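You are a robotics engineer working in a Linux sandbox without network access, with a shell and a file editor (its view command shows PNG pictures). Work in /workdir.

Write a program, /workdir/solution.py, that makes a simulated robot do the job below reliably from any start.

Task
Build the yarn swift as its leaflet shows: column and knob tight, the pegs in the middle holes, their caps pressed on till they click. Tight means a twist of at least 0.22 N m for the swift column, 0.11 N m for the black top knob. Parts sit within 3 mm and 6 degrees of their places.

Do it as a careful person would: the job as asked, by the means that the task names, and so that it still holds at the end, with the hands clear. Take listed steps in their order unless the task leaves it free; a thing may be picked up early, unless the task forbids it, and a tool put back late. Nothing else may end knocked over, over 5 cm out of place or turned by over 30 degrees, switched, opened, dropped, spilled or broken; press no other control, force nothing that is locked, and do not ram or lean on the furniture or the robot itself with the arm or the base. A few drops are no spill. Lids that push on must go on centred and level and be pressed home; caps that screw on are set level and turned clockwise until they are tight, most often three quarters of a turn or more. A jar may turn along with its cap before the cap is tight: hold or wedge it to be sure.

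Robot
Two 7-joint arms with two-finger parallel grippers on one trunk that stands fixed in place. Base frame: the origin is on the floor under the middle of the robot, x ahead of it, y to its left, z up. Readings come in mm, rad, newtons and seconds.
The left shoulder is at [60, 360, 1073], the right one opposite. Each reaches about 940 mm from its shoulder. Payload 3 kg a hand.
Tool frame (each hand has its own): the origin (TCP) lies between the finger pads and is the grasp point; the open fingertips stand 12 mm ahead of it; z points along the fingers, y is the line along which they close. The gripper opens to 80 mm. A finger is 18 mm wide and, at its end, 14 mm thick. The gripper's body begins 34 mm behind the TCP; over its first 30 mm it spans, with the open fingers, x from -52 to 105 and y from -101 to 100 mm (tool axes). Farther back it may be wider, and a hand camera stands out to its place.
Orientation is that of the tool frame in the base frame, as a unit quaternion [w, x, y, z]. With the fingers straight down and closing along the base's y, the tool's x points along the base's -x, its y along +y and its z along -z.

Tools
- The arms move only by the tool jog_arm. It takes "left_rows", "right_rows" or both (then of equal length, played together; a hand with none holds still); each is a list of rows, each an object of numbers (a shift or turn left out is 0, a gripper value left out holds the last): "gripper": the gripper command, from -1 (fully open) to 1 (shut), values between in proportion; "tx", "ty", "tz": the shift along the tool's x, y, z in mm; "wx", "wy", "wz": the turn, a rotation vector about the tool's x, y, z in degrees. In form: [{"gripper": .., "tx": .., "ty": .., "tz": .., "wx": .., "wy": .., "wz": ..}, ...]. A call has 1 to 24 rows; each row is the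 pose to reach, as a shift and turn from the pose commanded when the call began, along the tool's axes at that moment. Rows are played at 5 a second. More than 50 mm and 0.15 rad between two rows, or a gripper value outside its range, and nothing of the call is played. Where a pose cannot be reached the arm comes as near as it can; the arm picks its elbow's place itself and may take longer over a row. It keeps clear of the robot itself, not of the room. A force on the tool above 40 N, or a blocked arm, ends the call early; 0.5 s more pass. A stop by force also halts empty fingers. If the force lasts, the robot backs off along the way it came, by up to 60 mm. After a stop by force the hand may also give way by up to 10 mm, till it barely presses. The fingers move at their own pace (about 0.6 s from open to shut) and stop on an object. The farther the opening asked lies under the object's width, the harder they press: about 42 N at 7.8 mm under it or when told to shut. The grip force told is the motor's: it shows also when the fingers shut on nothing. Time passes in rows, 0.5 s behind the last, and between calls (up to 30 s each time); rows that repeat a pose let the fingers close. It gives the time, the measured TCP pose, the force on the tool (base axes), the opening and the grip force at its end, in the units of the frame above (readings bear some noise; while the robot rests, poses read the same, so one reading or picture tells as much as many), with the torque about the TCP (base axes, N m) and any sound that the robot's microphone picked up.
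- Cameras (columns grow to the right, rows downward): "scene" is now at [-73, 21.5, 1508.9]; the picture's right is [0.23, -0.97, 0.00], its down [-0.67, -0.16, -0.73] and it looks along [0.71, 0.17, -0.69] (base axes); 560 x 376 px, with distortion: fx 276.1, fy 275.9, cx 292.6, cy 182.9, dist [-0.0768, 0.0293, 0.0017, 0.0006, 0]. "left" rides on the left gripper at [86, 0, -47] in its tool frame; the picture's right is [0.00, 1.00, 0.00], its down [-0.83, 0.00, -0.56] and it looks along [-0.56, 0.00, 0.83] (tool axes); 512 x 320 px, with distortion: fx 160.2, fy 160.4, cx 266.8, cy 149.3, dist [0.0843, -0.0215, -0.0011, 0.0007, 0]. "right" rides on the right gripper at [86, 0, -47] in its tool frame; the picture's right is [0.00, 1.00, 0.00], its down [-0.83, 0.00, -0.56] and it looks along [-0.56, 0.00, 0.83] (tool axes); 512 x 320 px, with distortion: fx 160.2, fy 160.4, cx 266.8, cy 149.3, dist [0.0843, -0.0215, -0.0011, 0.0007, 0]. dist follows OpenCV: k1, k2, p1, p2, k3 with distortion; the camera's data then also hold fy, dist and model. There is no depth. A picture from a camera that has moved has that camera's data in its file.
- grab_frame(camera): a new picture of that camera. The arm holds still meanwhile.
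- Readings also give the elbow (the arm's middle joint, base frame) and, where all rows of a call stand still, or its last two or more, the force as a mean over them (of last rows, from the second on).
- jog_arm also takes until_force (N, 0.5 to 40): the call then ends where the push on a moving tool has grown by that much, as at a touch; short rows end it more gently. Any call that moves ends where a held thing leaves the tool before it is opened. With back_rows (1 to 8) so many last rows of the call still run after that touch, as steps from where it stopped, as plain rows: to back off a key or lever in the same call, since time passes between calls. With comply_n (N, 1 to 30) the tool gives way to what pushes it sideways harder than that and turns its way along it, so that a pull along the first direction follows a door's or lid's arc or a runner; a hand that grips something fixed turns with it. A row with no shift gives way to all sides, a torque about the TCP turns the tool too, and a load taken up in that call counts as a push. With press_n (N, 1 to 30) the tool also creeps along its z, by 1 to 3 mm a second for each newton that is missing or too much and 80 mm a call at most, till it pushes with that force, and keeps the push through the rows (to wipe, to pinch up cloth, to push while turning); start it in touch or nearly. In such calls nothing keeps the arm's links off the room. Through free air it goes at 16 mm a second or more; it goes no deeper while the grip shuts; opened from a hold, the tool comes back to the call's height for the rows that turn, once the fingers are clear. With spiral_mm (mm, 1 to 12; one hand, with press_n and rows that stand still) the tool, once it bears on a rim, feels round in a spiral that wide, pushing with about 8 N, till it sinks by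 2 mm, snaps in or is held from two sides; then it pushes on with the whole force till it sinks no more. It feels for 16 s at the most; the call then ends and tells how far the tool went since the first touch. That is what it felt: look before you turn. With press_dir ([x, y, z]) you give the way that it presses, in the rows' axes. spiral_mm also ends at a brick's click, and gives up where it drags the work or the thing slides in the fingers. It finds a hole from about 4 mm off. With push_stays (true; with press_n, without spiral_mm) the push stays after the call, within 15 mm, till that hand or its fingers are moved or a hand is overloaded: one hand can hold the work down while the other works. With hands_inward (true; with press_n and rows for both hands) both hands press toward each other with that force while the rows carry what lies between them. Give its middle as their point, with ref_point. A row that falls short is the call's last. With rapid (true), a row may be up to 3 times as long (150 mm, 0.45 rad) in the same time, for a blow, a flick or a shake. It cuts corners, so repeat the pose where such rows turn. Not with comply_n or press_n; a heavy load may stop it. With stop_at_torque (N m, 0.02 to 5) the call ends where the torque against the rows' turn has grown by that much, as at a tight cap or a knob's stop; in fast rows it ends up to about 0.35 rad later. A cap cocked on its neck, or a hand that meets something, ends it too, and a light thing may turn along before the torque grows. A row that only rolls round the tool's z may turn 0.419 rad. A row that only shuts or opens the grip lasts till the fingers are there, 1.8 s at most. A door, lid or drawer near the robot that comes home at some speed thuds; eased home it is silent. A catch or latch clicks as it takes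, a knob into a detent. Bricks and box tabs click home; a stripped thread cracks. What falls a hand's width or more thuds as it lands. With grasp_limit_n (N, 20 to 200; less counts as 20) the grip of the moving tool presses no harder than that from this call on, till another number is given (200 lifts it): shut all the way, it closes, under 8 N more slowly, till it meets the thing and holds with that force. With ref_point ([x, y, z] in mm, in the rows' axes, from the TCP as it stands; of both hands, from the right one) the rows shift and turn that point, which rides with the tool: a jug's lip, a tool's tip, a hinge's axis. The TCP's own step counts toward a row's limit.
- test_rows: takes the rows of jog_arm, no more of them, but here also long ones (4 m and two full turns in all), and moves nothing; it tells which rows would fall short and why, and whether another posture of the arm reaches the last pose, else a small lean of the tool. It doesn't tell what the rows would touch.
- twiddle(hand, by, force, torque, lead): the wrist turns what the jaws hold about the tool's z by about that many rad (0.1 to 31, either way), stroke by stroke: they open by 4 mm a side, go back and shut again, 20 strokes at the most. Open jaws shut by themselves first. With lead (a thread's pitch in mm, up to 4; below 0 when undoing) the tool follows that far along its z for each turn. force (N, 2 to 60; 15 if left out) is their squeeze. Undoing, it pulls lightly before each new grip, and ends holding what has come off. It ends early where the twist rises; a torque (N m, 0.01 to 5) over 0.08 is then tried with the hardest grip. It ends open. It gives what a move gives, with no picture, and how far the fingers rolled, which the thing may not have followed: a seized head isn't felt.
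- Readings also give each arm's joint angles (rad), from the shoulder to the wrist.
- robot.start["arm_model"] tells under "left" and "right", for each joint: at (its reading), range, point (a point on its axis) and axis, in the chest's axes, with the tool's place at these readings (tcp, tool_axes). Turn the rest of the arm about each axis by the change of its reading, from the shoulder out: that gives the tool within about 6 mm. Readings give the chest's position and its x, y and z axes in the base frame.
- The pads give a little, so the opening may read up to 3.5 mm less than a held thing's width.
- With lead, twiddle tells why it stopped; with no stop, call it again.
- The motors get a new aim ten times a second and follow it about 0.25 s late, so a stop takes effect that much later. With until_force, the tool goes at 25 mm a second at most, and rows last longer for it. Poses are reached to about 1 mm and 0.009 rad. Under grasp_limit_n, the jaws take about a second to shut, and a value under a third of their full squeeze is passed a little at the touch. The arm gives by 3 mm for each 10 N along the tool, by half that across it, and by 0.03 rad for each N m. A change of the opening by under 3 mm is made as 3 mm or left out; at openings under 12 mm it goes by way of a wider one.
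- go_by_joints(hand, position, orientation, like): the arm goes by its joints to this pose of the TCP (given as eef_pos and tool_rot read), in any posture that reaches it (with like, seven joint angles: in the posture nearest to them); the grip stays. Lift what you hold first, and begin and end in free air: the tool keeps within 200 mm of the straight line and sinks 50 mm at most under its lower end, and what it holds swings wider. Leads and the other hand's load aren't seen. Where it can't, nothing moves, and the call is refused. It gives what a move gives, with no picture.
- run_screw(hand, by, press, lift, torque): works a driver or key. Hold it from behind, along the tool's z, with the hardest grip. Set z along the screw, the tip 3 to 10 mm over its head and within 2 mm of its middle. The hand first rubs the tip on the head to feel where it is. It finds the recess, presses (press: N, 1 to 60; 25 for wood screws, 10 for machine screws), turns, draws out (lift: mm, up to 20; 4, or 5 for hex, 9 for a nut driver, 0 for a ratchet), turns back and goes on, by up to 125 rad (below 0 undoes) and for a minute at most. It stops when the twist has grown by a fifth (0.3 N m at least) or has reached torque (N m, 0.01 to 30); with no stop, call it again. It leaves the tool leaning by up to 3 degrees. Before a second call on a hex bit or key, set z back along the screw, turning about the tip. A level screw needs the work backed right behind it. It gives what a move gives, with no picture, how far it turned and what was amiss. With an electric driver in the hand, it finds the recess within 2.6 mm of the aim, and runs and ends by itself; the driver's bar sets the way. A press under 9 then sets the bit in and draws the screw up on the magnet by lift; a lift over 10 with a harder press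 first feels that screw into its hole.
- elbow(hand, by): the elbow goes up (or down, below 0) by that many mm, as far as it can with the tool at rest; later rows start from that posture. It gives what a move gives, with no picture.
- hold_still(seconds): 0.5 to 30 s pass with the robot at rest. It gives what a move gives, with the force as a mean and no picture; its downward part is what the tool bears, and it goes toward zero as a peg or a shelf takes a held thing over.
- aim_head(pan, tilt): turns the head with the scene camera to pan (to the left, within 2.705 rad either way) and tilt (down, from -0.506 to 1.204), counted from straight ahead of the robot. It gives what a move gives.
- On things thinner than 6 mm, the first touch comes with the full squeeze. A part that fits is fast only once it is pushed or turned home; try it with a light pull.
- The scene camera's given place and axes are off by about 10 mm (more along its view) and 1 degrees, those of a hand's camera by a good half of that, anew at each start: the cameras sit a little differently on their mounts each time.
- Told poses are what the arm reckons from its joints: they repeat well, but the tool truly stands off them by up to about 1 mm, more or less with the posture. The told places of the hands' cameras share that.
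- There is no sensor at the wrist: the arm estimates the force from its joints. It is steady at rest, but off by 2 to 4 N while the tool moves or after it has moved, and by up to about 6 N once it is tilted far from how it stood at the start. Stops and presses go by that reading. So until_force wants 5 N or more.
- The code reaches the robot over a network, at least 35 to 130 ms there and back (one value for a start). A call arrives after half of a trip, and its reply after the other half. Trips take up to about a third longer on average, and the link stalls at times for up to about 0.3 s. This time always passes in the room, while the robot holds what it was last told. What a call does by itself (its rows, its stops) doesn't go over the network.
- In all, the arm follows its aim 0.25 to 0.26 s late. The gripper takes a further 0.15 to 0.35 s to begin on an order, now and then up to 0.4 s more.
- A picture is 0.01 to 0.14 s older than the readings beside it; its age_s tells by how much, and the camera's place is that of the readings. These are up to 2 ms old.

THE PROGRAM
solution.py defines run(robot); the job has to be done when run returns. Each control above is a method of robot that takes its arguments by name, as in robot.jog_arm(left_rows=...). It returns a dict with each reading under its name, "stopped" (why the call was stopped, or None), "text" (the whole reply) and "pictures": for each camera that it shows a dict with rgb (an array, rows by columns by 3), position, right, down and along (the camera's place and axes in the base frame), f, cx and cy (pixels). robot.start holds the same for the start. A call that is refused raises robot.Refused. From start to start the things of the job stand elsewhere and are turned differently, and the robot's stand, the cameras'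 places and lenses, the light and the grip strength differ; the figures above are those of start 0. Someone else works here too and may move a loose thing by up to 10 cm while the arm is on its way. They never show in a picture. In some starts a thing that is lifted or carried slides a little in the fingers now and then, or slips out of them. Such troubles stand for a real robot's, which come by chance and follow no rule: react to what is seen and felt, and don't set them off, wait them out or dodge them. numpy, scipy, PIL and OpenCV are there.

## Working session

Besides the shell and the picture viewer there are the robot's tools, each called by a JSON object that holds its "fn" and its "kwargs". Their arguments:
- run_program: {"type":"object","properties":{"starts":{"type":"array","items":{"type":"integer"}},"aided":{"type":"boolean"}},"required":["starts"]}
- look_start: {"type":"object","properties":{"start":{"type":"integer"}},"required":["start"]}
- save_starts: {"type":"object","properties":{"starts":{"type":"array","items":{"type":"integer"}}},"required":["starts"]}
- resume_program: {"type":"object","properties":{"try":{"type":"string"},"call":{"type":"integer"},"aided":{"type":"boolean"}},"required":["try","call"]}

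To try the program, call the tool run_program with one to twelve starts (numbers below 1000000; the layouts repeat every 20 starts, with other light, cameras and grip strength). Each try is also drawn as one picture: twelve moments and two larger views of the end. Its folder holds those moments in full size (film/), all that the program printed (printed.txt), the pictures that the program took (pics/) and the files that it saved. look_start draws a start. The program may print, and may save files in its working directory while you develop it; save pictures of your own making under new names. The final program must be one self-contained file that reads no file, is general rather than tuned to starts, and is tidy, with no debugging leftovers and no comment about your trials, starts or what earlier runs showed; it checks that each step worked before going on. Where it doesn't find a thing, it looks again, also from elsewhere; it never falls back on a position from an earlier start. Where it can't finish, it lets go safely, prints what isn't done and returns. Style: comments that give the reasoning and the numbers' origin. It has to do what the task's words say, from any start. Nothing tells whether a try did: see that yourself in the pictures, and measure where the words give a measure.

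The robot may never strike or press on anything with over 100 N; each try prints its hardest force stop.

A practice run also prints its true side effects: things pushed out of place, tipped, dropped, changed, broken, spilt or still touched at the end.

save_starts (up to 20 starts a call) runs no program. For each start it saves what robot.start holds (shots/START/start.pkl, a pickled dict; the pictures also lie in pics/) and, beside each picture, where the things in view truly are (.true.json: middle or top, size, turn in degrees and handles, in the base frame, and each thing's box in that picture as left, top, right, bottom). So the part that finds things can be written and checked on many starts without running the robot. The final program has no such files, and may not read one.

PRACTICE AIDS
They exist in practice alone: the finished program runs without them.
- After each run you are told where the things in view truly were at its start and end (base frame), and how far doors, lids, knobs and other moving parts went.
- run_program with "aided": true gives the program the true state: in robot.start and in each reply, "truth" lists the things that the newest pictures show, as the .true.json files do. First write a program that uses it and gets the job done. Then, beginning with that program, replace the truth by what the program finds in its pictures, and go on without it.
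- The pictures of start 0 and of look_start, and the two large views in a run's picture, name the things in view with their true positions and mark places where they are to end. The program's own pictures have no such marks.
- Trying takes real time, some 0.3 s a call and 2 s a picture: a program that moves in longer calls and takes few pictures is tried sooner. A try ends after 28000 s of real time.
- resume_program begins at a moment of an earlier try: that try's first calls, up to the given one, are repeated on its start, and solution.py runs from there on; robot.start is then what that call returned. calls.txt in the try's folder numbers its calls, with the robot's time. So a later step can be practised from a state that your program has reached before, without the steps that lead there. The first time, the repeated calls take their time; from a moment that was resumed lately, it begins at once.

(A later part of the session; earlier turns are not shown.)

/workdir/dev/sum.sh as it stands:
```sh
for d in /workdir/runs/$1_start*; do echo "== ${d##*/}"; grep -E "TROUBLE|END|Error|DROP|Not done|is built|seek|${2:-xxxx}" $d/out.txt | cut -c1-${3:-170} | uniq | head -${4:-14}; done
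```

```bash
cd /workdir; bash dev/sum.sh 040 xxxx 200 16
```

```text
== 040_start192
   DROP ('peg', 4, 0.6590436708239213) z 164
#619 TROUBLE Trouble('the right hand was stopped: dropped for the test') @ ['make', 'mount', 'insert', 'line_up', 'go', 'move']
   #648 seek peg -> ('peg d[-0.6 -0.9 7.0] t90/90', '[169.4 223.3 7.0]', 'fallen', False, '0.76*0.79/481')
#663 TROUBLE Trouble('the right hand was stopped: stopped in row 21: the held thing left the tool; ') @ ['make', 'carry', 'set_down', 'go', 'move']
   #691 seek peg -> ('peg d[-1.2 0.3 10.0] t90/90', '[281.5 644.7 7.0]', 'fallen', False, '0.74*0.86/446')
#691 TROUBLE Trouble('no hand can get the peg to its seat') @ ['next_move']
Not done: the peg isn't on; the green cap isn't on; the green cap isn't on; the green cap isn't on; the green cap isn't on.
END #2149 t=2962 cpu 512 mem 241
== 040_start193
#375 TROUBLE Trouble("the green cap doesn't show where it should be") @ ['make', 'mount', 'take', 'grasp', 'look_round']
   #403 seek green cap -> ('green d[-0.0 -1.4 0.0]', '[121.8 33.9 9.0]', '', False, '0.52*0.97/170')
#543 TROUBLE Trouble("the peg doesn't show where it should be") @ ['make', 'mount', 'take', 'grasp', 'look_round']
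   #568 seek peg -> ('peg d[0.2 -0.6 -0.7]', '[82.9 135.7 45.3]', '', False, '0.65*0.94/378')
   DROP ('peg', 4, 0.5060098950361055) z 175
#624 TROUBLE Trouble('the left hand was stopped: dropped for the test') @ ['make', 'mount', 'insert', 'line_up', 'go', 'move']
   #651 seek peg -> ('peg d[0.0 -1.5 8.3] t72/73', '[163.6 224.9 15.5]', 'fallen', False, '0.75*0.83/281')
#651 TROUBLE Trouble('no hand can get the peg to its seat') @ ['next_move']
   #724 seek peg -> ('peg d[-0.6 0.9 8.0] t90/90', '[77.0 227.2 7.0]', 'fallen', False, '0.62*0.91/480')
   #771 seek peg -> ('peg d[0.1 -1.3 0.0]', '[110.7 250.1 40.0]', '', False, '0.62*0.94/498')
   DROP ('green cap', 4, 0.25185661782393876) z 126
#889 TROUBLE Trouble('the right hand was stopped: dropped for the test') @ ['make', 'mount', 'insert', 'line_up', 'go', 'move']
   #916 seek green cap -> ('green d[-0.4 -0.8 0.0]', '[125.3 108.6 9.0]', '', False, '0.62*0.96/171')
The yarn swift is built.
END #965 t=1560 cpu 192 mem 241
== 040_start194
#122 TROUBLE Trouble("the cross foot doesn't show where it should be") @ ['make', 'mount', 'take', 'grasp', 'refit']
   #147 seek cross foot -> ('cross d[0.2 0.1 0.0] y-0.5', '[57.9 302.5 11.0]', '', False, '0.74*0.77/450')
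   DROP ('peg', 4, 0.8647293140967383) z 178
#592 TROUBLE Trouble('the left hand was stopped: dropped for the test') @ ['make', 'mount', 'insert', 'line_up', 'go', 'move']
   #620 seek peg -> ('peg d[0.0 0.7 9.0] t90/90', '[253.7 194.2 7.0]', 'fallen', False, '0.75*0.72/414')
#620 TROUBLE Trouble('no hand can get the peg to its seat') @ ['next_move']
   #691 seek peg -> ('peg d[0.5 0.2 10.0] t90/90', '[127.3 213.6 7.0]', 'fallen', False, '0.68*0.88/435')
   #737 seek peg -> ('peg d[-0.1 0.4 0.0]', '[149.6 229.9 40.0]', '', False, '0.68*0.86/481')
   DROP ('green cap', 4, 0.8659269814921853) z 204
#865 TROUBLE Trouble('the left hand was stopped: dropped for the test') @ ['make', 'mount', 'insert', 'line_up', 'go', 'move']
   #890 seek green cap -> ('green d[0.3 0.5 26.1] t132/130', '[337.0 277.1 12.1]', 'fallen', False, '0.52*0.88/193')
#890 TROUBLE Trouble('no hand can get the green cap to its seat') @ ['next_move']
   #960 seek green cap -> ('green d[-1.1 -0.0 16.8] t90/90', '[49.6 210.4 11.8]', 'fallen', False, '0.64*0.82/214')
   #1005 seek green cap -> ('green d[0.5 -0.3 0.0]', '[50.2 272.1 9.0]', '', False, '0.67*0.87/179')
The yarn swift is built.
END #1051 t=1739 cpu 206 mem 240
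== 040_start195
#91 TROUBLE Trouble("the black knob doesn't show where it should be") @ ['make', 'carry', 'take', 'grasp', 'refit']
   #117 seek black knob -> ('black d[-0.7 -0.9 0.0]', '[342.9 253.7 12.5]', '', False, '0.68*0.59/183')
#403 TROUBLE Trouble('the left hand was stopped: stopped in row 3: the held thing left the tool; ') @ ['make', 'mount', 'insert', 'line_up', 'go', 'move']
   #430 seek dark arm -> False
   #457 seek dark arm -> ('dark  d[5.6 -0.7 0.0] y-0.2 t0/90', '[201.5 525.0 10.0]', '', False, '0.30*0.61/734')
#465 TROUBLE Trouble('the fingers closed to 20 mm on the dark arm') @ ['make', 'mount', 'take', 'grasp']
#490 TROUBLE Trouble('the fingers closed to 20 mm on the dark arm') @ ['make', 'carry', 'take', 'grasp']
#513 TROUBLE Trouble('the fingers closed to 20 mm on the dark arm') @ ['make', 'carry', 'take', 'grasp']
#542 TROUBLE Trouble('the fingers closed to 20 mm on the dark arm') @ ['make', 'carry', 'take', 'grasp']
#570 TROUBLE Trouble('the fingers closed to 20 mm on the dark arm') @ ['make', 'carry', 'take', 'grasp']
#602 TROUBLE Trouble('the fingers closed to 20 mm on the dark arm') @ ['make', 'carry', 'take', 'grasp']
#627 TROUBLE Trouble('the fingers closed to 20 mm on the dark arm') @ ['make', 'drag', 'grasp']
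Not done: the dark arm isn't on; the brass washer isn't on; the black knob isn't on; the peg isn't on; the peg isn't on; the peg isn't on; the peg isn't on; the green cap isn't on; the green cap isn't
END #630 t=1053 cpu 211 mem 283
== 040_start196
   DROP ('peg', 4, 0.8820420846474505) z 180
#591 TROUBLE Trouble('the left hand was stopped: dropped for the test') @ ['make', 'mount', 'insert', 'line_up', 'go', 'move']
   #619 seek peg -> ('peg d[-0.0 -0.3 8.0] t90/90', '[179.6 194.8 7.0]', 'fallen', False, '0.75*0.93/499')
#619 TROUBLE Trouble('no hand can get the peg to its seat') @ ['next_move']
   #691 seek peg -> ('peg d[-0.8 -0.0 0.0]', '[150.8 208.9 40.0]', '', False, '0.66*0.95/579')
   DROP ('green cap', 4, 0.4170514464740491) z 186
#810 TROUBLE Trouble('the left hand was stopped: dropped for the test') @ ['make', 'mount', 'insert', 'line_up', 'go', 'move']
   #835 seek green cap -> ('green d[0.5 0.1 0.0]', '[125.0 245.0 9.0]', '', False, '0.62*0.96/175')
The yarn swift is built.
END #882 t=1379 cpu 155 mem 239
== 040_start197
#91 TROUBLE Trouble("the black knob doesn't show where it should be") @ ['make', 'carry', 'take', 'grasp', 'refit']
   #116 seek black knob -> ('black d[-402.3 539.9 -6.2] t51/0', '[42.1 606.0 1.6]', 'fallen', False, '0.44*0.63/99')
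#371 TROUBLE Trouble('no hand can get the dark arm to its seat') @ ['next_move']
#412 TROUBLE Trouble('no hand can get the dark arm to its seat') @ ['next_move']
#439 TROUBLE Trouble('no hand can get the dark arm to its seat') @ ['next_move']
#466 TROUBLE Trouble("the swift doesn't show where it should be") @ ['make', 'lift', 'refit_swift']
#482 TROUBLE Trouble('no hand can get the dark arm to its seat') @ ['next_move']
#515 TROUBLE Trouble('no hand can get the dark arm to its seat') @ ['next_move']
#533 TROUBLE Trouble('no hand can get the dark arm to its seat') @ ['next_move']
#549 TROUBLE Trouble('no hand can get the dark arm to its seat') @ ['next_move']
Not done: the dark arm isn't on; the brass washer isn't on; the black knob isn't on; the peg isn't on; the peg isn't on; the peg isn't on; the peg isn't on; the green cap isn't on; the green cap isn't
END #552 t=956 cpu 201 mem 241
== 040_start198
   DROP ('peg', 4, 0.7985859369861232) z 178
#634 TROUBLE Trouble('the right hand was stopped: dropped for the test') @ ['make', 'mount', 'insert', 'line_up', 'go', 'move']
   #663 seek peg -> ('peg d[0.4 -1.1 8.0] t90/90', '[105.1 247.3 7.0]', 'fallen', False, '0.78*0.83/452')
#663 TROUBLE Trouble('no hand can get the peg to its seat') @ ['next_move']
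   #734 seek peg -> ('peg d[0.7 0.7 8.0] t90/90', '[129.3 230.0 7.0]', 'fallen', False, '0.73*0.90/450')
   #777 seek peg -> ('peg d[0.2 0.0 0.0]', '[169.9 250.4 40.0]', '', False, '0.71*0.88/487')
   DROP ('green cap', 4, 0.8215681214140704) z 203
#910 TROUBLE Trouble('the left hand was stopped: dropped for the test') @ ['make', 'mount', 'insert', 'line_up', 'go', 'move']
   #940 seek green cap -> ('green d[0.3 -0.5 17.8] t180/180', '[196.0 311.8 8.8]', 'fallen', False, '0.57*0.92/123')
#940 TROUBLE Trouble('no hand can get the green cap to its seat') @ ['next_move']
   #1017 seek green cap -> ('green d[0.2 -1.0 15.8] t90/90', '[30.9 409.4 11.8]', 'fallen', False, '0.51*0.89/183')
   #1064 seek green cap -> ('green d[1.1 0.5 15.8] t90/90', '[50.8 370.9 11.8]', 'fallen', False, '0.52*0.90/201')
   #1110 seek green cap -> ('green d[0.2 0.0 0.0]', '[65.9 366.4 9.0]', '', False, '0.47*0.96/171')
#1117 TROUBLE Trouble("the green cap doesn't show where it should be") @ ['make', 'mount', 'take', 'grasp', 'refit']
   #1142 seek green cap -> ('green d[0.5 0.1 0.0]', '[40.2 298.5 9.0]', '', False, '0.55*0.94/177')
The yarn swift is built.
== 040_start199
   DROP ('peg', 4, 0.6739386248926851) z 237
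#609 TROUBLE Trouble('the left hand was stopped: dropped for the test') @ ['make', 'mount', 'insert', 'line_up', 'go', 'move']
   #639 seek peg -> ('peg d[-0.3 -0.7 9.0] t90/90', '[335.7 427.5 7.0]', 'fallen', False, '0.76*0.95/478')
#639 TROUBLE Trouble('no hand can get the peg to its seat') @ ['next_move']
#657 TROUBLE Trouble('no hand can get the peg to its seat') @ ['next_move']
#672 TROUBLE Trouble('no hand can get the peg to its seat') @ ['next_move']
#692 TROUBLE Trouble('no hand can get the peg to its seat') @ ['next_move']
#707 TROUBLE Trouble('no hand can get the peg to its seat') @ ['next_move']
#723 TROUBLE Trouble('no hand can get the peg to its seat') @ ['next_move']
#738 TROUBLE Trouble('no hand can get the peg to its seat') @ ['next_move']
#755 TROUBLE Trouble('no hand can get the peg to its seat') @ ['next_move']
Not done: the peg isn't on; the green cap isn't on; the green cap isn't on; the green cap isn't on; the green cap isn't on.
END #758 t=1176 cpu 169 mem 238
== 040_start200
#77 TROUBLE Trouble("the cross foot doesn't show where it should be") @ ['make', 'drag', 'refit']
   #105 seek cross foot -> False
   #130 seek cross foot -> False
   #157 seek cross foot -> False
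   #181 seek cross foot -> False
#266 TROUBLE Trouble('the cross foot is nowhere to be seen') @ ['next_move']
   #293 seek cross foot -> False
   #321 seek cross foot -> False
   #349 seek cross foot -> False
   #376 seek cross foot -> False
#376 TROUBLE Trouble('the cross foot is nowhere to be seen') @ ['next_move']
   #403 seek cross foot -> False
   #428 seek cross foot -> False
   #454 seek cross foot -> False
   #480 seek cross foot -> False
#480 TROUBLE Trouble('the cross foot is nowhere to be seen') @ ['next_move']
== 040_start201
   DROP ('peg', 4, 0.9907337448791518) z 180
#582 TROUBLE Trouble('the left hand was stopped: dropped for the test') @ ['make', 'mount', 'insert', 'line_up', 'go', 'move']
   #611 seek peg -> ('peg d[0.8 -0.1 8.0] t90/90', '[138.0 173.6 7.0]', 'fallen', False, '0.75*0.83/441')
   #658 seek peg -> ('peg d[-0.1 -0.4 0.0]', '[70.0 190.1 40.0]', '', False, '0.77*0.93/542')
   DROP ('green cap', 4, 0.5366333278673542) z 195
#779 TROUBLE Trouble('the right hand was stopped: dropped for the test') @ ['make', 'mount', 'insert', 'line_up', 'go', 'move']
   #809 seek green cap -> ('green d[-0.5 -0.1 0.0]', '[223.8 121.8 9.0]', '', False, '0.56*0.91/130')
#809 TROUBLE Trouble('no hand can get the green cap to its seat') @ ['next_move']
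#917 TROUBLE Trouble("the green cap doesn't show where it should be") @ ['inspect', 'refit_swift']
   #948 seek green cap -> ('green d[0.3 -0.1 1.6] t0/9', '[44.2 354.5 156.6]', 'fallen', False, '0.60*0.72/332')
#960 TROUBLE Trouble('the right hand was stopped: stopped in row 12: the force on the tool passed its limit at 40 N (the readings are from after the s @ ['make', 'carry', 'set_down', 'go', 'move']
   #994 seek green cap -> ('green d[-34.0 -8.9 -136.2] t90/0', '[94.6 473.7 11.8]', 'fallen', False, '0.43*0.62/137')
   #1007 seek peg -> ('peg d[1.4 0.8 11.0] t90/86', '[68.1 504.4 7.0]', 'fallen', False, '0.71*0.95/315')
   #1052 seek green cap -> False
   #1064 seek peg -> ('peg d[0.5 -0.2 11.0] t90/86', '[210.1 549.6 7.0]', 'fallen', False, '0.61*0.72/443')
   #1094 seek green cap -> ('green d[-0.5 -0.2 15.8] t90/86', '[250.1 548.6 11.8]', 'fallen', False, '0.54*0.89/188')
== 040_start202
#190 TROUBLE Trouble('the left hand fell short by 6 mm') @ ['make', 'mount', 'insert', 'feel_in', 'move']
#231 TROUBLE Trouble('the left hand fell short by 6 mm') @ ['make', 'mount', 'insert', 'feel_in', 'move']
#288 TROUBLE Trouble('no hand can get the cross foot to its seat') @ ['next_move']
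#333 TROUBLE Trouble('the left hand fell short by 6 mm') @ ['make', 'mount', 'insert', 'feel_in', 'move']
#377 TROUBLE Trouble('the left hand fell short by 6 mm') @ ['make', 'mount', 'insert', 'feel_in', 'move']
#400 TROUBLE Trouble('no hand can get the cross foot to its seat') @ ['next_move']
#432 TROUBLE Trouble('the left hand fell short by 6 mm') @ ['make', 'mount', 'insert', 'feel_in', 'move']
#474 TROUBLE Trouble('the left hand fell short by 6 mm') @ ['make', 'mount', 'insert', 'feel_in', 'move']
#497 TROUBLE Trouble('no hand can get the cross foot to its seat') @ ['next_move']
Not done: the cross foot isn't on; the column isn't on; the white ring isn't on; the pale arm isn't on; the dark arm isn't on; the brass washer isn't on; the black knob isn't on; the peg isn't on; the
END #500 t=856 cpu 286 mem 242
== 040_start203
   DROP ('peg', 4, 0.7809430494247661) z 178
#611 TROUBLE Trouble('the left hand was stopped: dropped for the test') @ ['make', 'mount', 'insert', 'line_up', 'go', 'move']
   #637 seek peg -> ('peg d[0.4 0.6 10.0] t90/90', '[130.6 213.8 7.0]', 'fallen', False, '0.79*0.88/323')
   #682 seek peg -> ('peg d[0.2 0.5 8.0] t90/90', '[76.3 187.7 7.0]', 'fallen', False, '0.78*0.83/496')
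   #725 seek peg -> ('peg d[-0.4 0.1 0.0]', '[229.7 170.3 40.0]', '', False, '0.68*0.93/572')
   DROP ('green cap', 4, 0.3443080286828606) z 181
#848 TROUBLE Trouble('the right hand was stopped: dropped for the test') @ ['make', 'mount', 'insert', 'line_up', 'go', 'move']
   #879 seek green cap -> ('green d[0.5 -0.2 0.0]', '[183.6 111.0 27.0]', 'fallen', False, '0.59*0.90/178')
   #922 seek green cap -> ('green d[0.7 -0.3 0.0]', '[189.9 49.9 9.0]', '', False, '0.57*0.96/189')
The yarn swift is built.
END #966 t=1561 cpu 182 mem 240
```

```bash
cd /workdir; cat src/a_head.py src/b_parts.py src/c_view.py src/d_fit.py
```

```text
"""Builds the yarn swift in the order of its leaflet.

Lengths are in mm and angles in rad.  A pose is a 4x4 matrix in the robot's base frame.
"""
import collections
import copy
import functools
import itertools
import math
from dataclasses import dataclass, field, replace

import cv2
import numpy as np
from numpy.linalg import inv
from scipy.spatial.distance import cdist
from scipy.spatial.transform import Rotation

HANDS = ("left", "right")
UP = np.array([0.0, 0.0, 1.0])
DEG = math.pi / 180

# The bench, measured in rectified pictures.  Its frame has the origin at the front right
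# corner of the top, x toward the wall and y to the left.
TABLE_Z = 745.0
TABLE_DEPTH, TABLE_WIDTH = 500.0, 670.0
LEAFLET_X, LEAFLET_Y = 371.0, (139.0, 561.0)    # the foot of the leaflet, which leans back


class Trouble(Exception):
    """A step did not work out; the message says what was seen or felt."""


# ---------------------------------------------------------------------------- geometry

def dot(a, b):
    return np.einsum("...i,...i->...", a, b)[..., None]


def cross(a, b):
    """As np.cross, but far quicker on small arrays."""
    return a[..., [1, 2, 0]] * b[..., [2, 0, 1]] - a[..., [2, 0, 1]] * b[..., [1, 2, 0]]


def unit(v):
    return v / (np.sqrt(dot(v, v)) + 1e-12)


def heading(angle):
    return np.array([math.cos(angle), math.sin(angle), 0.0])


def wrap(angle, period=2 * math.pi):
    return (angle + period / 2) % period - period / 2


def rot(vector):
    """Rotation matrix of a rotation vector."""
    return cv2.Rodrigues(np.asarray(vector, float))[0]


def rotvec(matrix):
    return Rotation.from_matrix(matrix[:3, :3]).as_rotvec()


def pose(position=(0, 0, 0), rotation=None):
    m = np.eye(4)
    m[:3, 3] = position
    if rotation is not None:
        m[:3, :3] = rotation
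    return m


def flat(x, y, yaw=0.0, z=TABLE_Z):
    """Pose of something that stands upright."""
    return pose((x, y, z), rot(UP * yaw))


def apply(m, points):
    return np.asarray(points, float) @ m[:3, :3].T + m[:3, 3]


def box_points(xs, ys, zs):
    return np.array(list(itertools.product(xs, ys, zs)), float)


def shifted(m, shift):
    return pose(shift) @ m


def raised(m, height):
    return shifted(m, UP * height)


def swung(m, centre, angle):
    """A pose after a turn about the vertical through a point."""
    return pose(centre, rot(UP * angle)) @ pose(-centre) @ m


def yaw_of(m):
    return math.atan2(-m[0, 1], m[1, 1])


def tilt_of(m):
    return math.acos(np.clip(m[2, 2], -1, 1))


def apart(a, b):
    """Level distance between two poses."""
    return float(np.linalg.norm(a[:2, 3] - b[:2, 3]))


# ---------------------------------------------------------------------------- the parts

class Shape:
    """Samples of a part's edges, to be matched with pictures, and the solids that it is made
    of.  The origin lies under its middle; a bar runs along x."""

    def __init__(self):
        self.rows, self.solids = [], []

    def edges(self, points, tangents, first, second, marked=False, coloured=True):
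        """Samples between two faces with these normals.  They show where one face is turned
        away; `marked` ones, such as the rim of a dark hole, show anyway."""
        # Corners are rounded off, and at the bottom they also fade into the part's shadow.
        bevel = -0.35 if marked else np.where(points[..., 2:] == 0, 0.8, 0.2)
        points = points - bevel * unit(first + second)
        columns = np.broadcast_arrays(points, tangents, first, second, [marked, coloured, 0.0])
        self.rows.append(np.stack(columns, -2).reshape(-1, 5, 3))
        table = np.concatenate(self.rows)
        self.points, self.tangents, self.first, self.second = table[:, :4].transpose(1, 0, 2)
        self.marked, self.coloured = table[:, 4, :2].T > 0

    def lathe(self, profile, x=0.0, coloured=True):
        """Adds an upright round piece from its (radius, height) profile, bottom first."""
        turn = np.arange(32) * math.pi / 16
        out, before, after = (np.array([heading(a + d) for a in turn])
                              for d in (0, -math.pi / 32, math.pi / 32))
        around, centre = np.cross(UP, out), np.array([x, 0.0, 0.0])
        profile = np.array([(0, profile[0][1]), *profile, (0, profile[-1][1])], float)
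        ways = unit(np.diff(profile, axis=0))
        for k in range(1, len(ways)):
            (r, z), (end_r, end_z), (a, b), (c, d) = *profile[k:k + 2], *ways[k - 1:k + 1]
            if a * d - b * c > 0:
                self.edges(centre + r * out + z * UP, around, b * out - a * UP, d * out - c * UP,
                           coloured=coloured)
            if end_z > z:
                for along in spaced(end_z - z, 2.5):
                    self.edges(centre + (r + along * c / d) * out + (z + along) * UP,
                               c * out + d * UP, d * before - c * UP, d * after - c * UP,
                               coloured=coloured)
                r = (r + end_r) / 2
                self.solids.append((centre + (-r, -r, z), centre + (r, r, end_z), True))
        return self

    def bar(self, length, width, height, notch=0.0):
        """Adds a bar with a half-deep notch that wide, on top or (below 0) underneath."""
        end, side, gap = length / 2, width / 2, abs(notch) / 2
        outline = [(-end, 0), (end, 0), (end, height), (-end, height)]
        if notch:
            level = height if notch > 0 else 0
            cut = [(gap, level), (gap, height / 2), (-gap, height / 2), (-gap, level)]
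            outline = (outline[:3] + cut + outline[3:] if notch > 0
                       else outline[:1] + cut[::-1] + outline[1:])
            floor = height / 2 * (notch < 0)
            self.solids.append(((-gap, -side, floor), (gap, side, floor + height / 2), False))
        self.solids += [((-end, -side, 0), (-gap, side, height), False),
                        ((gap, -side, 0), (end, side, height), False)]
        corners, y = np.insert(np.array(outline, float), 1, 0, axis=1), np.array([0, 1.0, 0])
        steps = np.roll(corners, -1, 0) - corners
        normals = np.cross(unit(steps), -y)
        for k, corner in enumerate(corners):
            if np.dot(steps[k], normals[k - 1]) < 0:
                self.edges(corner + np.outer(spaced(width, 4) - side, y), y, normals[k - 1],
                           normals[k])
            line = corner + np.outer(spaced(np.linalg.norm(steps[k]), 6), unit(steps[k]))
            for sign in (1, -1):
                self.edges(line + sign * side * y, unit(steps[k]), sign * y, normals[k])
        return self

    def holes(self, radius, height, *places):
        out = np.array([heading(a) for a in np.arange(12) * math.pi / 6])
        for x in places:
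            self.edges((x, 0, height) + radius * out, np.cross(UP, out), UP if height else -UP,
                       -out, marked=True)
        return self

    def rim(self, *corners):
        """Adds the edges of a level top, clockwise from corner to corner."""
        corners = np.insert(np.array(corners, float), 2, 0, axis=1)
        for corner, step in zip(corners, np.diff(corners, axis=0)):
            line = corner + np.outer(spaced(np.linalg.norm(step), 8), unit(step))
            self.edges(line, unit(step), UP, np.cross(UP, unit(step)), marked=True)
        return self


def spaced(length, step):
    count = max(1, round(length / step))
    return (np.arange(count) + 0.5) * length / count


@dataclass(eq=False)
class Kind:
    name: str
    shape: Shape
    colour: str
    size: tuple          # length, width, height
    grip_height: float   # of the TCP over the part's bottom
    grip_width: float

    @property
    def is_bar(self):
        return self.size[0] > 100

    @property
    def band(self):
        """From which height to which the fingers close on a round part."""
        return next((low[2], high[2]) for low, high, _ in self.shape.solids
                    if abs(high[0] - low[0] - self.grip_width) < 0.5)


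# Sizes were measured in calibrated close pictures.  The fingertips stand 12 ahead of the TCP,
# so a grip height of 12.7 takes a flat part with the tips just off the table.  The bars that
# lap over another one are held high, since the tips come down on that other bar.
HOLE_PLACES = [side * x for x in (85, 115, 145) for side in (1, -1)]
PEG_CIRCLE, RACK_PITCH = 115.0, 42.0
RACK_HOLES = RACK_PITCH * np.array([-1.5, -0.5, 0.5, 1.5])
STUDDED_FOOT = Kind("studded foot", Shape().bar(240, 36, 22, 37).lathe([(4, 11), (4, 34)],
                                                                       coloured=False),
                    "orange", (240, 36, 22), 15, 36)
CROSS_FOOT = Kind("cross foot", Shape().bar(240, 36, 22, -37).holes(4.5, 22, 0),
                  "orange", (240, 36, 22), 25, 36)
COLUMN = Kind("column", Shape().lathe([(17, 0), (17, 12), (13, 22), (13, 28), (17, 37), (17, 40)])
              .lathe([(5, 40), (5, 71), (3, 71), (3, 80)], coloured=False),
              "brown", (34, 34, 80), 58, 10)
RING = Kind("white ring", Shape().lathe([(16, 0), (16, 6)]).holes(5.4, 6, 0),
            "white", (32, 32, 6), 12.7, 32)
PALE_ARM = Kind("pale arm", Shape().bar(320, 26, 20, 26.8).holes(4.4, 20, *HOLE_PLACES)
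                .holes(5.4, 10, 0), "pale", (320, 26, 20), 12.7, 26)
DARK_ARM = Kind("dark arm", Shape().bar(320, 26, 20, -26.8).holes(4.4, 20, *HOLE_PLACES)
                .holes(5.4, 20, 0), "brown", (320, 26, 20), 22, 26)
WASHER = Kind("brass washer", Shape().lathe([(12, 0), (12, 4)]).holes(5.4, 4, 0),
              "brass", (24, 24, 4), 12.5, 24)
KNOB = Kind("black knob", Shape().lathe([(11.6, 0), (11.6, 10), (16, 14), (16, 23), (13.3, 25)]),
            "black", (32, 32, 25), 22, 32)
PEG = Kind("peg", Shape().lathe([(4, 0), (4, 11.8), (7.1, 11.8), (7.1, 72.7), (4, 72.7), (4, 80)]),
           "pale", (14, 14, 80), 57, 14)
CAP = Kind("green cap", Shape().lathe([(11.4, 0), (12, 3), (12, 12), (10.2, 16), (7.9, 18)])
           .holes(4.1, 0, 0), "green", (24, 24, 18), 13, 24)
RACK = Kind("peg rack", Shape().bar(168, 30, 18), "orange", (168, 30, 18), 0, 0)
LEAFLET = Kind("leaflet", Shape().bar(4, 422, 308), None, (4, 422, 308), 0, 0)
BENCH = Kind("bench", Shape().rim((450, 0), (0, 0), (0, TABLE_WIDTH), (450, TABLE_WIDTH)),
             None, (TABLE_DEPTH, TABLE_WIDTH, 0), 0, 0)


@dataclass(eq=False)
class Thing:
    kind: Kind
    pose: np.ndarray
    present: bool = True    # False for a seat that is still empty

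    @property
    def place(self):
        return self.pose[:3, 3]

    @property
    def middle(self):
        return apply(self.pose, (0, 0, self.kind.size[2] / 2))

    @property
    def top(self):
        return apply(self.pose, self.kind.shape.points)[:, 2].max()

    @property
    def racked(self):
        return self.kind is PEG and 3 < self.place[2] - TABLE_Z < 9 and tilt_of(self.pose) < 0.3

    @property
    def fallen(self):
        """Whether a loose part lies otherwise than upright on the bench or in the rack."""
        return bool(not self.racked
                    and (tilt_of(self.pose) > 2 * DEG or self.place[2] > TABLE_Z + 2))


@functools.cache
def ground(kind, margin, height=0.0, step=10.0):
    """Points all over a part's underside, widened by a margin and raised to a height."""
    length, width, _ = kind.size
    x, y = (np.linspace(-s / 2, s / 2, math.ceil(s / step) + 1) for s in (length, width))
    points = box_points(x, y, [0])
    if not kind.is_bar:
        points *= (width / 2 / np.maximum(np.linalg.norm(points, axis=1), width / 2))[:, None]
    return points * (1 + 2 * margin / np.array([length, width, 1])) + height * UP


# ---------------------------------------------------------------------------- pictures

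# Nominal seat of a hand's camera in the tool frame (columns: right, down, along).
_S, _C = math.sin(34.2 * DEG), math.cos(34.2 * DEG)
NOMINAL_MOUNT = pose((85.9, 0, -47.5), np.array([[0, 1, 0], [-_C, 0, -_S], [-_S, 0, _C]]).T)

# Colours against the bench's grey top, as measured on the parts under many lights: the hue (the
# direction of log(G/B), log(R/G) in degrees) with how far a pixel strays from it, and then
# ranges of saturation and log brightness, which differ between lit and shaded faces.
COLOURS = {"white": (35, 0.03, ((-0.04, 0.06), (0.32, 1.0))),
           "black": (35, 0.04, ((-0.1, 0.08), (-3.0, -0.9))),
           "pale": (34, 0.025, ((0.17, 0.45), (0.15, 1.0)), ((0.36, 0.6), (-1.3, 0.2))),
           "orange": (45, 0.04, ((0.55, 0.85), (-1.3, 0.2))),
           "brown": (57, 0.035, ((0.33, 0.62), (-2.2, -0.3))),
           "brass": (20, 0.06, ((0.6, 1.2), (-1.0, 0.4)), ((0.45, 0.8), (0.0, 0.6))),
           "green": (-34, 0.07, ((0.42, 0.8), (-1.5, 0.3)))}


def segments_hit_box(start, ends, low, high, is_round=False):
    """Which segments from one start to many ends pass through an axis-aligned box, or through
    the upright cylinder inside it."""
    step = ends - start + 1e-9
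    a, b = (low - start) / step, (high - start) / step
    near, far = np.minimum(a, b).T, np.maximum(a, b).T
    enter = np.maximum(np.maximum(near[0], near[1]), np.maximum(near[2], 0))
    leave = np.minimum(np.minimum(far[0], far[1]), np.minimum(far[2], 1))
    hit = enter < leave
    if is_round:
        start, step = (start - np.add(low, high) / 2)[:2], step[..., :2]
        nearest = np.clip(-(step @ start) / (step ** 2).sum(-1), enter, leave)
        hit &= np.linalg.norm(start + nearest[..., None] * step, axis=-1) < (high[0] - low[0]) / 2
    return hit


class View:
    """One picture and where it was taken from.  A hand's camera is placed by the tool's pose
    and the hand's calibrated mount, so a better mount corrects older pictures too."""

    def __init__(self, picture, hand=None):
        self.rgb = picture["rgb"].astype(np.float32)
        self.lens = (picture["f"], picture.get("fy", picture["f"]), picture["cx"], picture["cy"])
        self.dist = tuple(picture.get("dist", (0, 0, 0, 0, 0)))
        self.hand, self.tones, self.colours, self.load = hand, None, {}, []
        if hand is None:
            axes = np.array([picture[k] for k in ("right", "down", "along")]).T
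            self.camera, self.own = pose(picture["position"], axes), np.zeros(self.rgb.shape[:2])
        else:
            self.tool, self.opening = hand.pose.copy(), hand.opening
            if hand.load:
                self.load = [Thing(hand.load.kind, self.tool @ hand.load.pose)]
            self.remount()

    def remount(self):
        """Places the camera and masks the gripper's own fingers and palm."""
        self.camera, self.own = self.tool @ self.hand.mount, np.zeros(self.rgb.shape[:2], np.uint8)
        half = self.opening / 2
        pieces = [((-22, 22), (y, y + 25), (-70, -33)) for y in range(0, 100, 25)]
        pieces += [((-10, 10), (half - 0.5, half + 16), (-8, 13)),
                   ((-11, 11), (half + 1, half + 24), (-22, -6)),
                   ((-12, 12), (half, half + 28), (-40, -20))]
        for piece, side in itertools.product(pieces, (1, -1)):
            corners = np.array(list(itertools.product(*piece))) * (1, side, 1)
            uv = self.project(apply(self.tool, corners))[0].round().astype(np.int32)
            cv2.fillConvexPoly(self.own, cv2.convexHull(uv), 1)

    def project(self, points):
        """Pixels of points in the room, and which of them the picture shows."""
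        (fx, fy, cx, cy), (k1, k2, p1, p2, k3) = self.lens, self.dist
        q = (points - self.camera[:3, 3]) @ self.camera[:3, :3]
        depth = np.maximum(q[..., 2], 5.0)
        x, y = q[..., 0] / depth, q[..., 1] / depth
        # The lens model folds back beyond about 60 degrees off the axis.
        r2 = np.minimum(x * x + y * y, 2.9)
        bend = 1 + r2 * (k1 + r2 * (k2 + r2 * k3))
        u = (x * bend + 2 * p1 * x * y + p2 * (r2 + 2 * x * x)) * fx + cx
        v = (y * bend + p1 * (r2 + 2 * y * y) + 2 * p2 * x * y) * fy + cy
        rows, columns = self.own.shape
        shown = (q[..., 2] > 10) & (r2 < 2.9) & (u > 2) & (u < columns - 3)
        shown &= (v > 2) & (v < rows - 3)
        shown &= self.own[(v * shown).astype(int), (u * shown).astype(int)] == 0
        return np.stack([u, v], -1), shown

    def sample(self, uv, image=None):
        uv = np.clip(uv, -9, 2000).astype(np.float32)
        return cv2.remap(self.rgb if image is None else image, uv[..., 0], uv[..., 1],
                         cv2.INTER_LINEAR, borderMode=cv2.BORDER_REPLICATE)

    def balance(self, bench):
        """Takes the bench's grey top as the reference for exposure and colour cast.  The light
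        changes across the bench, so the reference starts as the less reddish half of what shows
        within the top's outline and then follows what is like it from place to place."""
        light = np.log(self.rgb + 8)
        tones = np.stack([light[..., 0] - light[..., 1], light[..., 1] - light[..., 2],
                          light.mean(-1)], -1)
        points = plane_grid(bench.frame, (10, 490), (10, 660), 18).reshape(-1, 3)
        uv, shown = self.project(points)
        shown &= ~hidden_by(bench.leaflet, self.camera[:3, 3], points, 8.0)
        nodes = np.mgrid[8:tones.shape[1]:16, 8:tones.shape[0]:16].T
        uv = uv[shown] if shown.sum() > 15 else nodes.reshape(-1, 2)
        top = self.sample(uv[None], tones)[0]
        grey = np.median(top[top[:, 0] <= np.percentile(top[:, 0], 45)], 0)
        for places in (uv, uv, uv, nodes.reshape(-1, 2)):
            trust = np.exp(-0.5 * (((top - grey) / (0.04, 0.05, 0.3)) ** 2).sum(-1)) + 1e-5
            weight = trust / (1 + cdist(places, uv, "sqeuclidean") / 30 ** 2) ** 3
            grey = weight @ top / weight.sum(1, keepdims=True)
        grey = grey.reshape(*nodes.shape[:2], 3).astype(np.float32)
        self.tones, self.colours = tones - cv2.resize(grey, tones.shape[1::-1]), {}
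        return self

    def likeness(self, colour):
        """How well each pixel fits a colour, from 0 to 1."""
        if colour not in self.colours:
            hue, stray, *faces = COLOURS[colour]
            red, green, light = cv2.split(self.tones)
            c, s = math.cos(hue * DEG), math.sin(hue * DEG)
            saturation, aside = c * green + s * red, c * red - s * green
            off = np.min([np.hypot((saturation - saturation.clip(*strong)) / 0.04,
                                   (light - light.clip(*bright)) / 0.08)
                          for strong, bright in faces], 0)
            self.colours[colour] = np.clip((4 - np.hypot(off, aside / stray)) / 3, 0, 1)
        return self.colours[colour]

    def rectify(self, points, image=None):
        """The picture resampled at a grid of points, and where that is valid."""
        uv, shown = self.project(points)
        return self.sample(uv, image), shown


def plane_grid(frame, x_range, y_range, step, height=0.0):
    """Points on a level plane of a frame; rows follow its x and columns its y."""
    x, y = np.meshgrid(np.arange(*x_range, step), np.arange(*y_range, step), indexing="ij")
    return apply(frame, np.stack([x, y, np.full_like(x, height, float)], -1))


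# ---------------------------------------------------------------------------- fitting shapes

def hidden_by(thing, eye, points, grow):
    """Which points a thing, grown by so much, hides from the eye."""
    into = inv(thing.pose)
    eye, points = apply(into, eye), apply(into, points)
    hidden = np.zeros(len(points), bool)
    length, width, height = thing.kind.size
    near = segments_hit_box(eye, points, (-length / 2 - grow, -width / 2 - grow, -grow),
                            (length / 2 + grow, width / 2 + grow, height + 12 + grow))
    if near.any():
        for low, high, is_round in thing.kind.shape.solids:
            hidden[near] |= segments_hit_box(eye, points[near], np.subtract(low, grow),
                                             np.add(high, grow), is_round)
    return hidden


def may_hide(scene, eye, thing):
    """The other things that come near enough to the line of sight to hide some of a thing."""
    others = [t for t in scene if t is not thing]
    centres = np.array([t.middle for t in [thing, *others]]) - eye
    radii = np.array([math.hypot(*t.kind.size) / 2 for t in [thing, *others]])
    along = np.clip(centres @ centres[0] / (centres[0] @ centres[0]), 0, 1)
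    near = np.linalg.norm(centres - along[:, None] * centres[0], axis=1) < radii + radii[0]
    return itertools.compress(others, near[1:])


class Outline:
    """The edge samples of a thing that should show in a view: where they are in the room and
    in the picture, and which way is out of the thing there."""

    def __init__(self, view, thing, scene):
        shape, eye, turn = thing.kind.shape, view.camera[:3, 3], thing.pose[:3, :3].T
        sight = unit(apply(inv(thing.pose), eye) - shape.points)
        first, second = dot(sight, shape.first)[:, 0], dot(sight, shape.second)[:, 0]
        index = np.flatnonzero(np.where(shape.marked, first > 0.25, first * second < 0))
        points = apply(thing.pose, shape.points[index])
        out = unit(shape.first + shape.second)[index] @ turn
        uv, keep = view.project(points)
        if keep.any():
            keep &= ~hidden_by(thing, eye, points + 1.3 * out, 0.0)
            for other in may_hide(scene + view.load, eye, thing):
                keep &= ~hidden_by(other, eye, points + 2.2 * out, 0.7)
        index, out = index[keep], out[keep]
        self.view, self.colour = view, thing.kind.colour
        self.points, self.uv = points[keep], uv[keep]
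        self.coloured, self.marked = shape.coloured[index], shape.marked[index]
        # How the picture's point moves with the point in the room, in pixels per mm.
        nearby = view.project(self.points[:, None] + np.eye(3) / 4)[0]
        self.slope = 4 * (nearby - self.uv[:, None]).transpose(0, 2, 1)
        out[self.marked] = shape.second[index][self.marked] @ turn
        along, out = (np.einsum("nij,nj->ni", self.slope, v)
                      for v in (shape.tangents[index] @ turn, out))
        across = unit(along)[:, ::-1] * (1, -1)
        self.normal = across * np.sign(dot(across, out))

    def profiles(self, steps, image=None):
        """The picture along a short line out through each sample."""
        line = self.uv[:, None] + steps[:, None] * self.normal[:, None]
        along = (self.normal[:, ::-1] * (1, -1))[:, None]
        return sum(self.view.sample(line + k * along, image) for k in (-1, 0, 1)) / 3

    def measure(self, reach):
        """How far out of the drawn outline the picture's edge lies, and a weight for that.
        From afar the edge is where the part's colour ends; near by, it is the steepest change."""
        if reach > 3 and self.colour:
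            steps = np.arange(-reach - 3, reach + 3.01, 0.5)
            total = np.cumsum(self.profiles(steps, self.view.likeness(self.colour)), 1)
            change = (2 * total[:, 5:-5] - total[:, :-10] - total[:, 10:]).clip(0) / 5
            steps, faint = steps[5:-5] + 0.25, 0.3
            change *= (self.coloured & ~self.marked)[:, None]
        else:
            steps = np.arange(-reach - 1, reach + 1.01, 0.25)
            profile = self.profiles(steps)
            change = np.linalg.norm(profile[:, 6:] - profile[:, :-6], axis=2)
            steps, faint = steps[3:-3], 6 + 0.12 * profile.mean((1, 2))
        middle = change[:, 1:-1]
        peak = (middle >= change[:, :-2]) & (middle > change[:, 2:])
        best = (middle * peak * np.exp(-0.5 * (steps[1:-1] / (0.8 * reach)) ** 2)).argmax(1)
        rows = np.arange(len(best))
        a, b, c = (change[rows, best + k] for k in range(3))
        between = np.clip((a - c) / (a - 2 * b + c - 1e-6), -2, 2) * (steps[1] - steps[0]) / 2
        return steps[best + 1] + between, peak[rows, best] * b ** 2 / (b ** 2 + faint ** 2)


class Evidence:
    """How well the pictures bear a thing out, from 0 to 1: by edges where it ends and by its
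    colour just inside them.  `seen` is how many pixels of its outline they should show."""

    def __init__(self, views, thing, scene):
        edges = colour = self.seen = 0.0
        for view in views:
            outline = Outline(view, thing, scene)
            if len(outline.uv):
                # Near views count more: they show more pixels of it.
                share = view.lens[0] / np.linalg.norm(outline.points - view.camera[:3, 3], axis=1)
                offset, weight = outline.measure(2)
                inside = outline.profiles(np.array([-1.8]), view.likeness(outline.colour))[:, 0]
                edges += share @ (weight * np.exp(-0.5 * (offset / 0.8) ** 2))
                colour += share @ np.where(outline.coloured, inside, 0.7)
                self.seen += share.sum()
        self.edges, self.colour = edges / (self.seen + 4), colour / (self.seen + 4)
        self.score = self.edges * self.colour

    def denies(self, least=0.27):
        """Glare and shade can spoil the colour, so this goes by the edges alone.  They come to
        0.4 or more where a thing is, and mostly to under 0.25 where it is not."""
        return self.seen > 20 and self.edges < least


def tint(views, thing, scene):
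    """How much of a thing's colour shows just inside its outline; a coarser test."""
    inside = [outline.profiles(np.array([-3.0]), outline.view.likeness(outline.colour))[:, 0]
              for outline in (Outline(view, thing, scene) for view in views) if len(outline.uv)]
    return np.concatenate([[0], *inside]).mean()


def best_fit(views, groups, scene, play, schedules, starts=({},)):
    """Tries several series of reaches, from several starting poses, and keeps the fit that the
    pictures bear out best.  The first try is the likeliest and wins a near tie."""
    known = {thing: thing.pose for thing in itertools.chain(*groups)}
    best, best_merit = None, -1.0
    for start, reaches in itertools.product(starts, schedules):
        put(known | start)
        adjust(views, groups, scene, play, reaches=reaches)
        found = [Evidence(views, thing, scene) for thing in known if thing.present]
        merit = sum(e.score + 0.5 * e.edges for e in found)
        if merit > best_merit:
            best, best_merit = {thing: thing.pose for thing in known}, merit + 0.04 * (best is None)
    put(best)


def put(poses):
    for thing, m in poses.items():
        thing.pose = m


def moved(m, step, frame):
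    """A pose after a shift and turn given in some frame."""
    return frame @ pose(step[:3], rot(step[3:])) @ inv(frame) @ m


def levers(outline, frame):
    """Outward motion of the outline's pixels for each shift and turn in a frame."""
    push = np.einsum("ni,nij->nj", outline.normal, outline.slope) @ frame[:3, :3]
    return np.hstack([push, np.cross(apply(inv(frame), outline.points), push)])


def adjust(views, groups, scene, play, hand=None, reaches=(3, 2, 2, 1.5)):
    """Moves rigid groups of things till their outlines lie on the pictures' edges.  `play` is
    how far each may be off, as three shifts and three turns in its first thing's frame; groups
    may lie within each other.  With a hand, its camera's mount is fitted as well."""
    mount_play = np.array([6, 6, 6, DEG, DEG, DEG]) * (hand is not None)
    # The last unknown is how much blur fattens every outline, in pixels.
    scale = np.concatenate([*np.broadcast_to(play, (len(groups), 6)), mount_play, [0.15]])
    things = [thing for thing in dict.fromkeys(itertools.chain(*groups)) if thing.present]
    total = np.zeros(len(scale))
    for reach in reaches:
        rows, offsets, weights = [np.zeros((0, len(scale)))], [[]], [[]]
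        for view, thing in itertools.product(views, things):
            outline = Outline(view, thing, scene)
            if len(outline.uv):
                row = np.ones((len(outline.uv), len(scale)))
                for k, group in enumerate(groups):
                    frame = group[0].pose
                    row[:, 6 * k:6 * k + 6] = levers(outline, frame) if thing in group else 0
                row[:, -7:-1] = -levers(outline, view.camera) * (view.hand is hand)
                offset, weight = outline.measure(reach)
                rows.append(row * scale)
                offsets.append(offset)
                weights.append(weight)
        rows, offsets, weights = map(np.concatenate, (rows, offsets, weights))
        total[-1], step = 0, np.zeros(len(scale))
        for spread in (reach, reach / 2, reach / 4, reach / 4):
            # Edges scatter by about 0.2 px, but neighbours err alike: 0.5 px allows for that.
            weight = weights / (1 + ((offsets - rows @ step) / spread) ** 2) ** 2 / 0.5 ** 2
            normal = (rows.T * weight) @ rows + np.eye(len(scale))
            step = np.linalg.solve(normal, rows.T @ (weight * offsets) - total)
        total += step
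        step *= scale
        for k, group in enumerate(groups):
            frame = group[0].pose
            for thing in group:
                thing.pose = moved(thing.pose, step[6 * k:6 * k + 6], frame)
        if hand is not None:
            hand.mount = moved(hand.mount, step[-7:-1], hand.mount)
            for view in views:
                view.remount()
```

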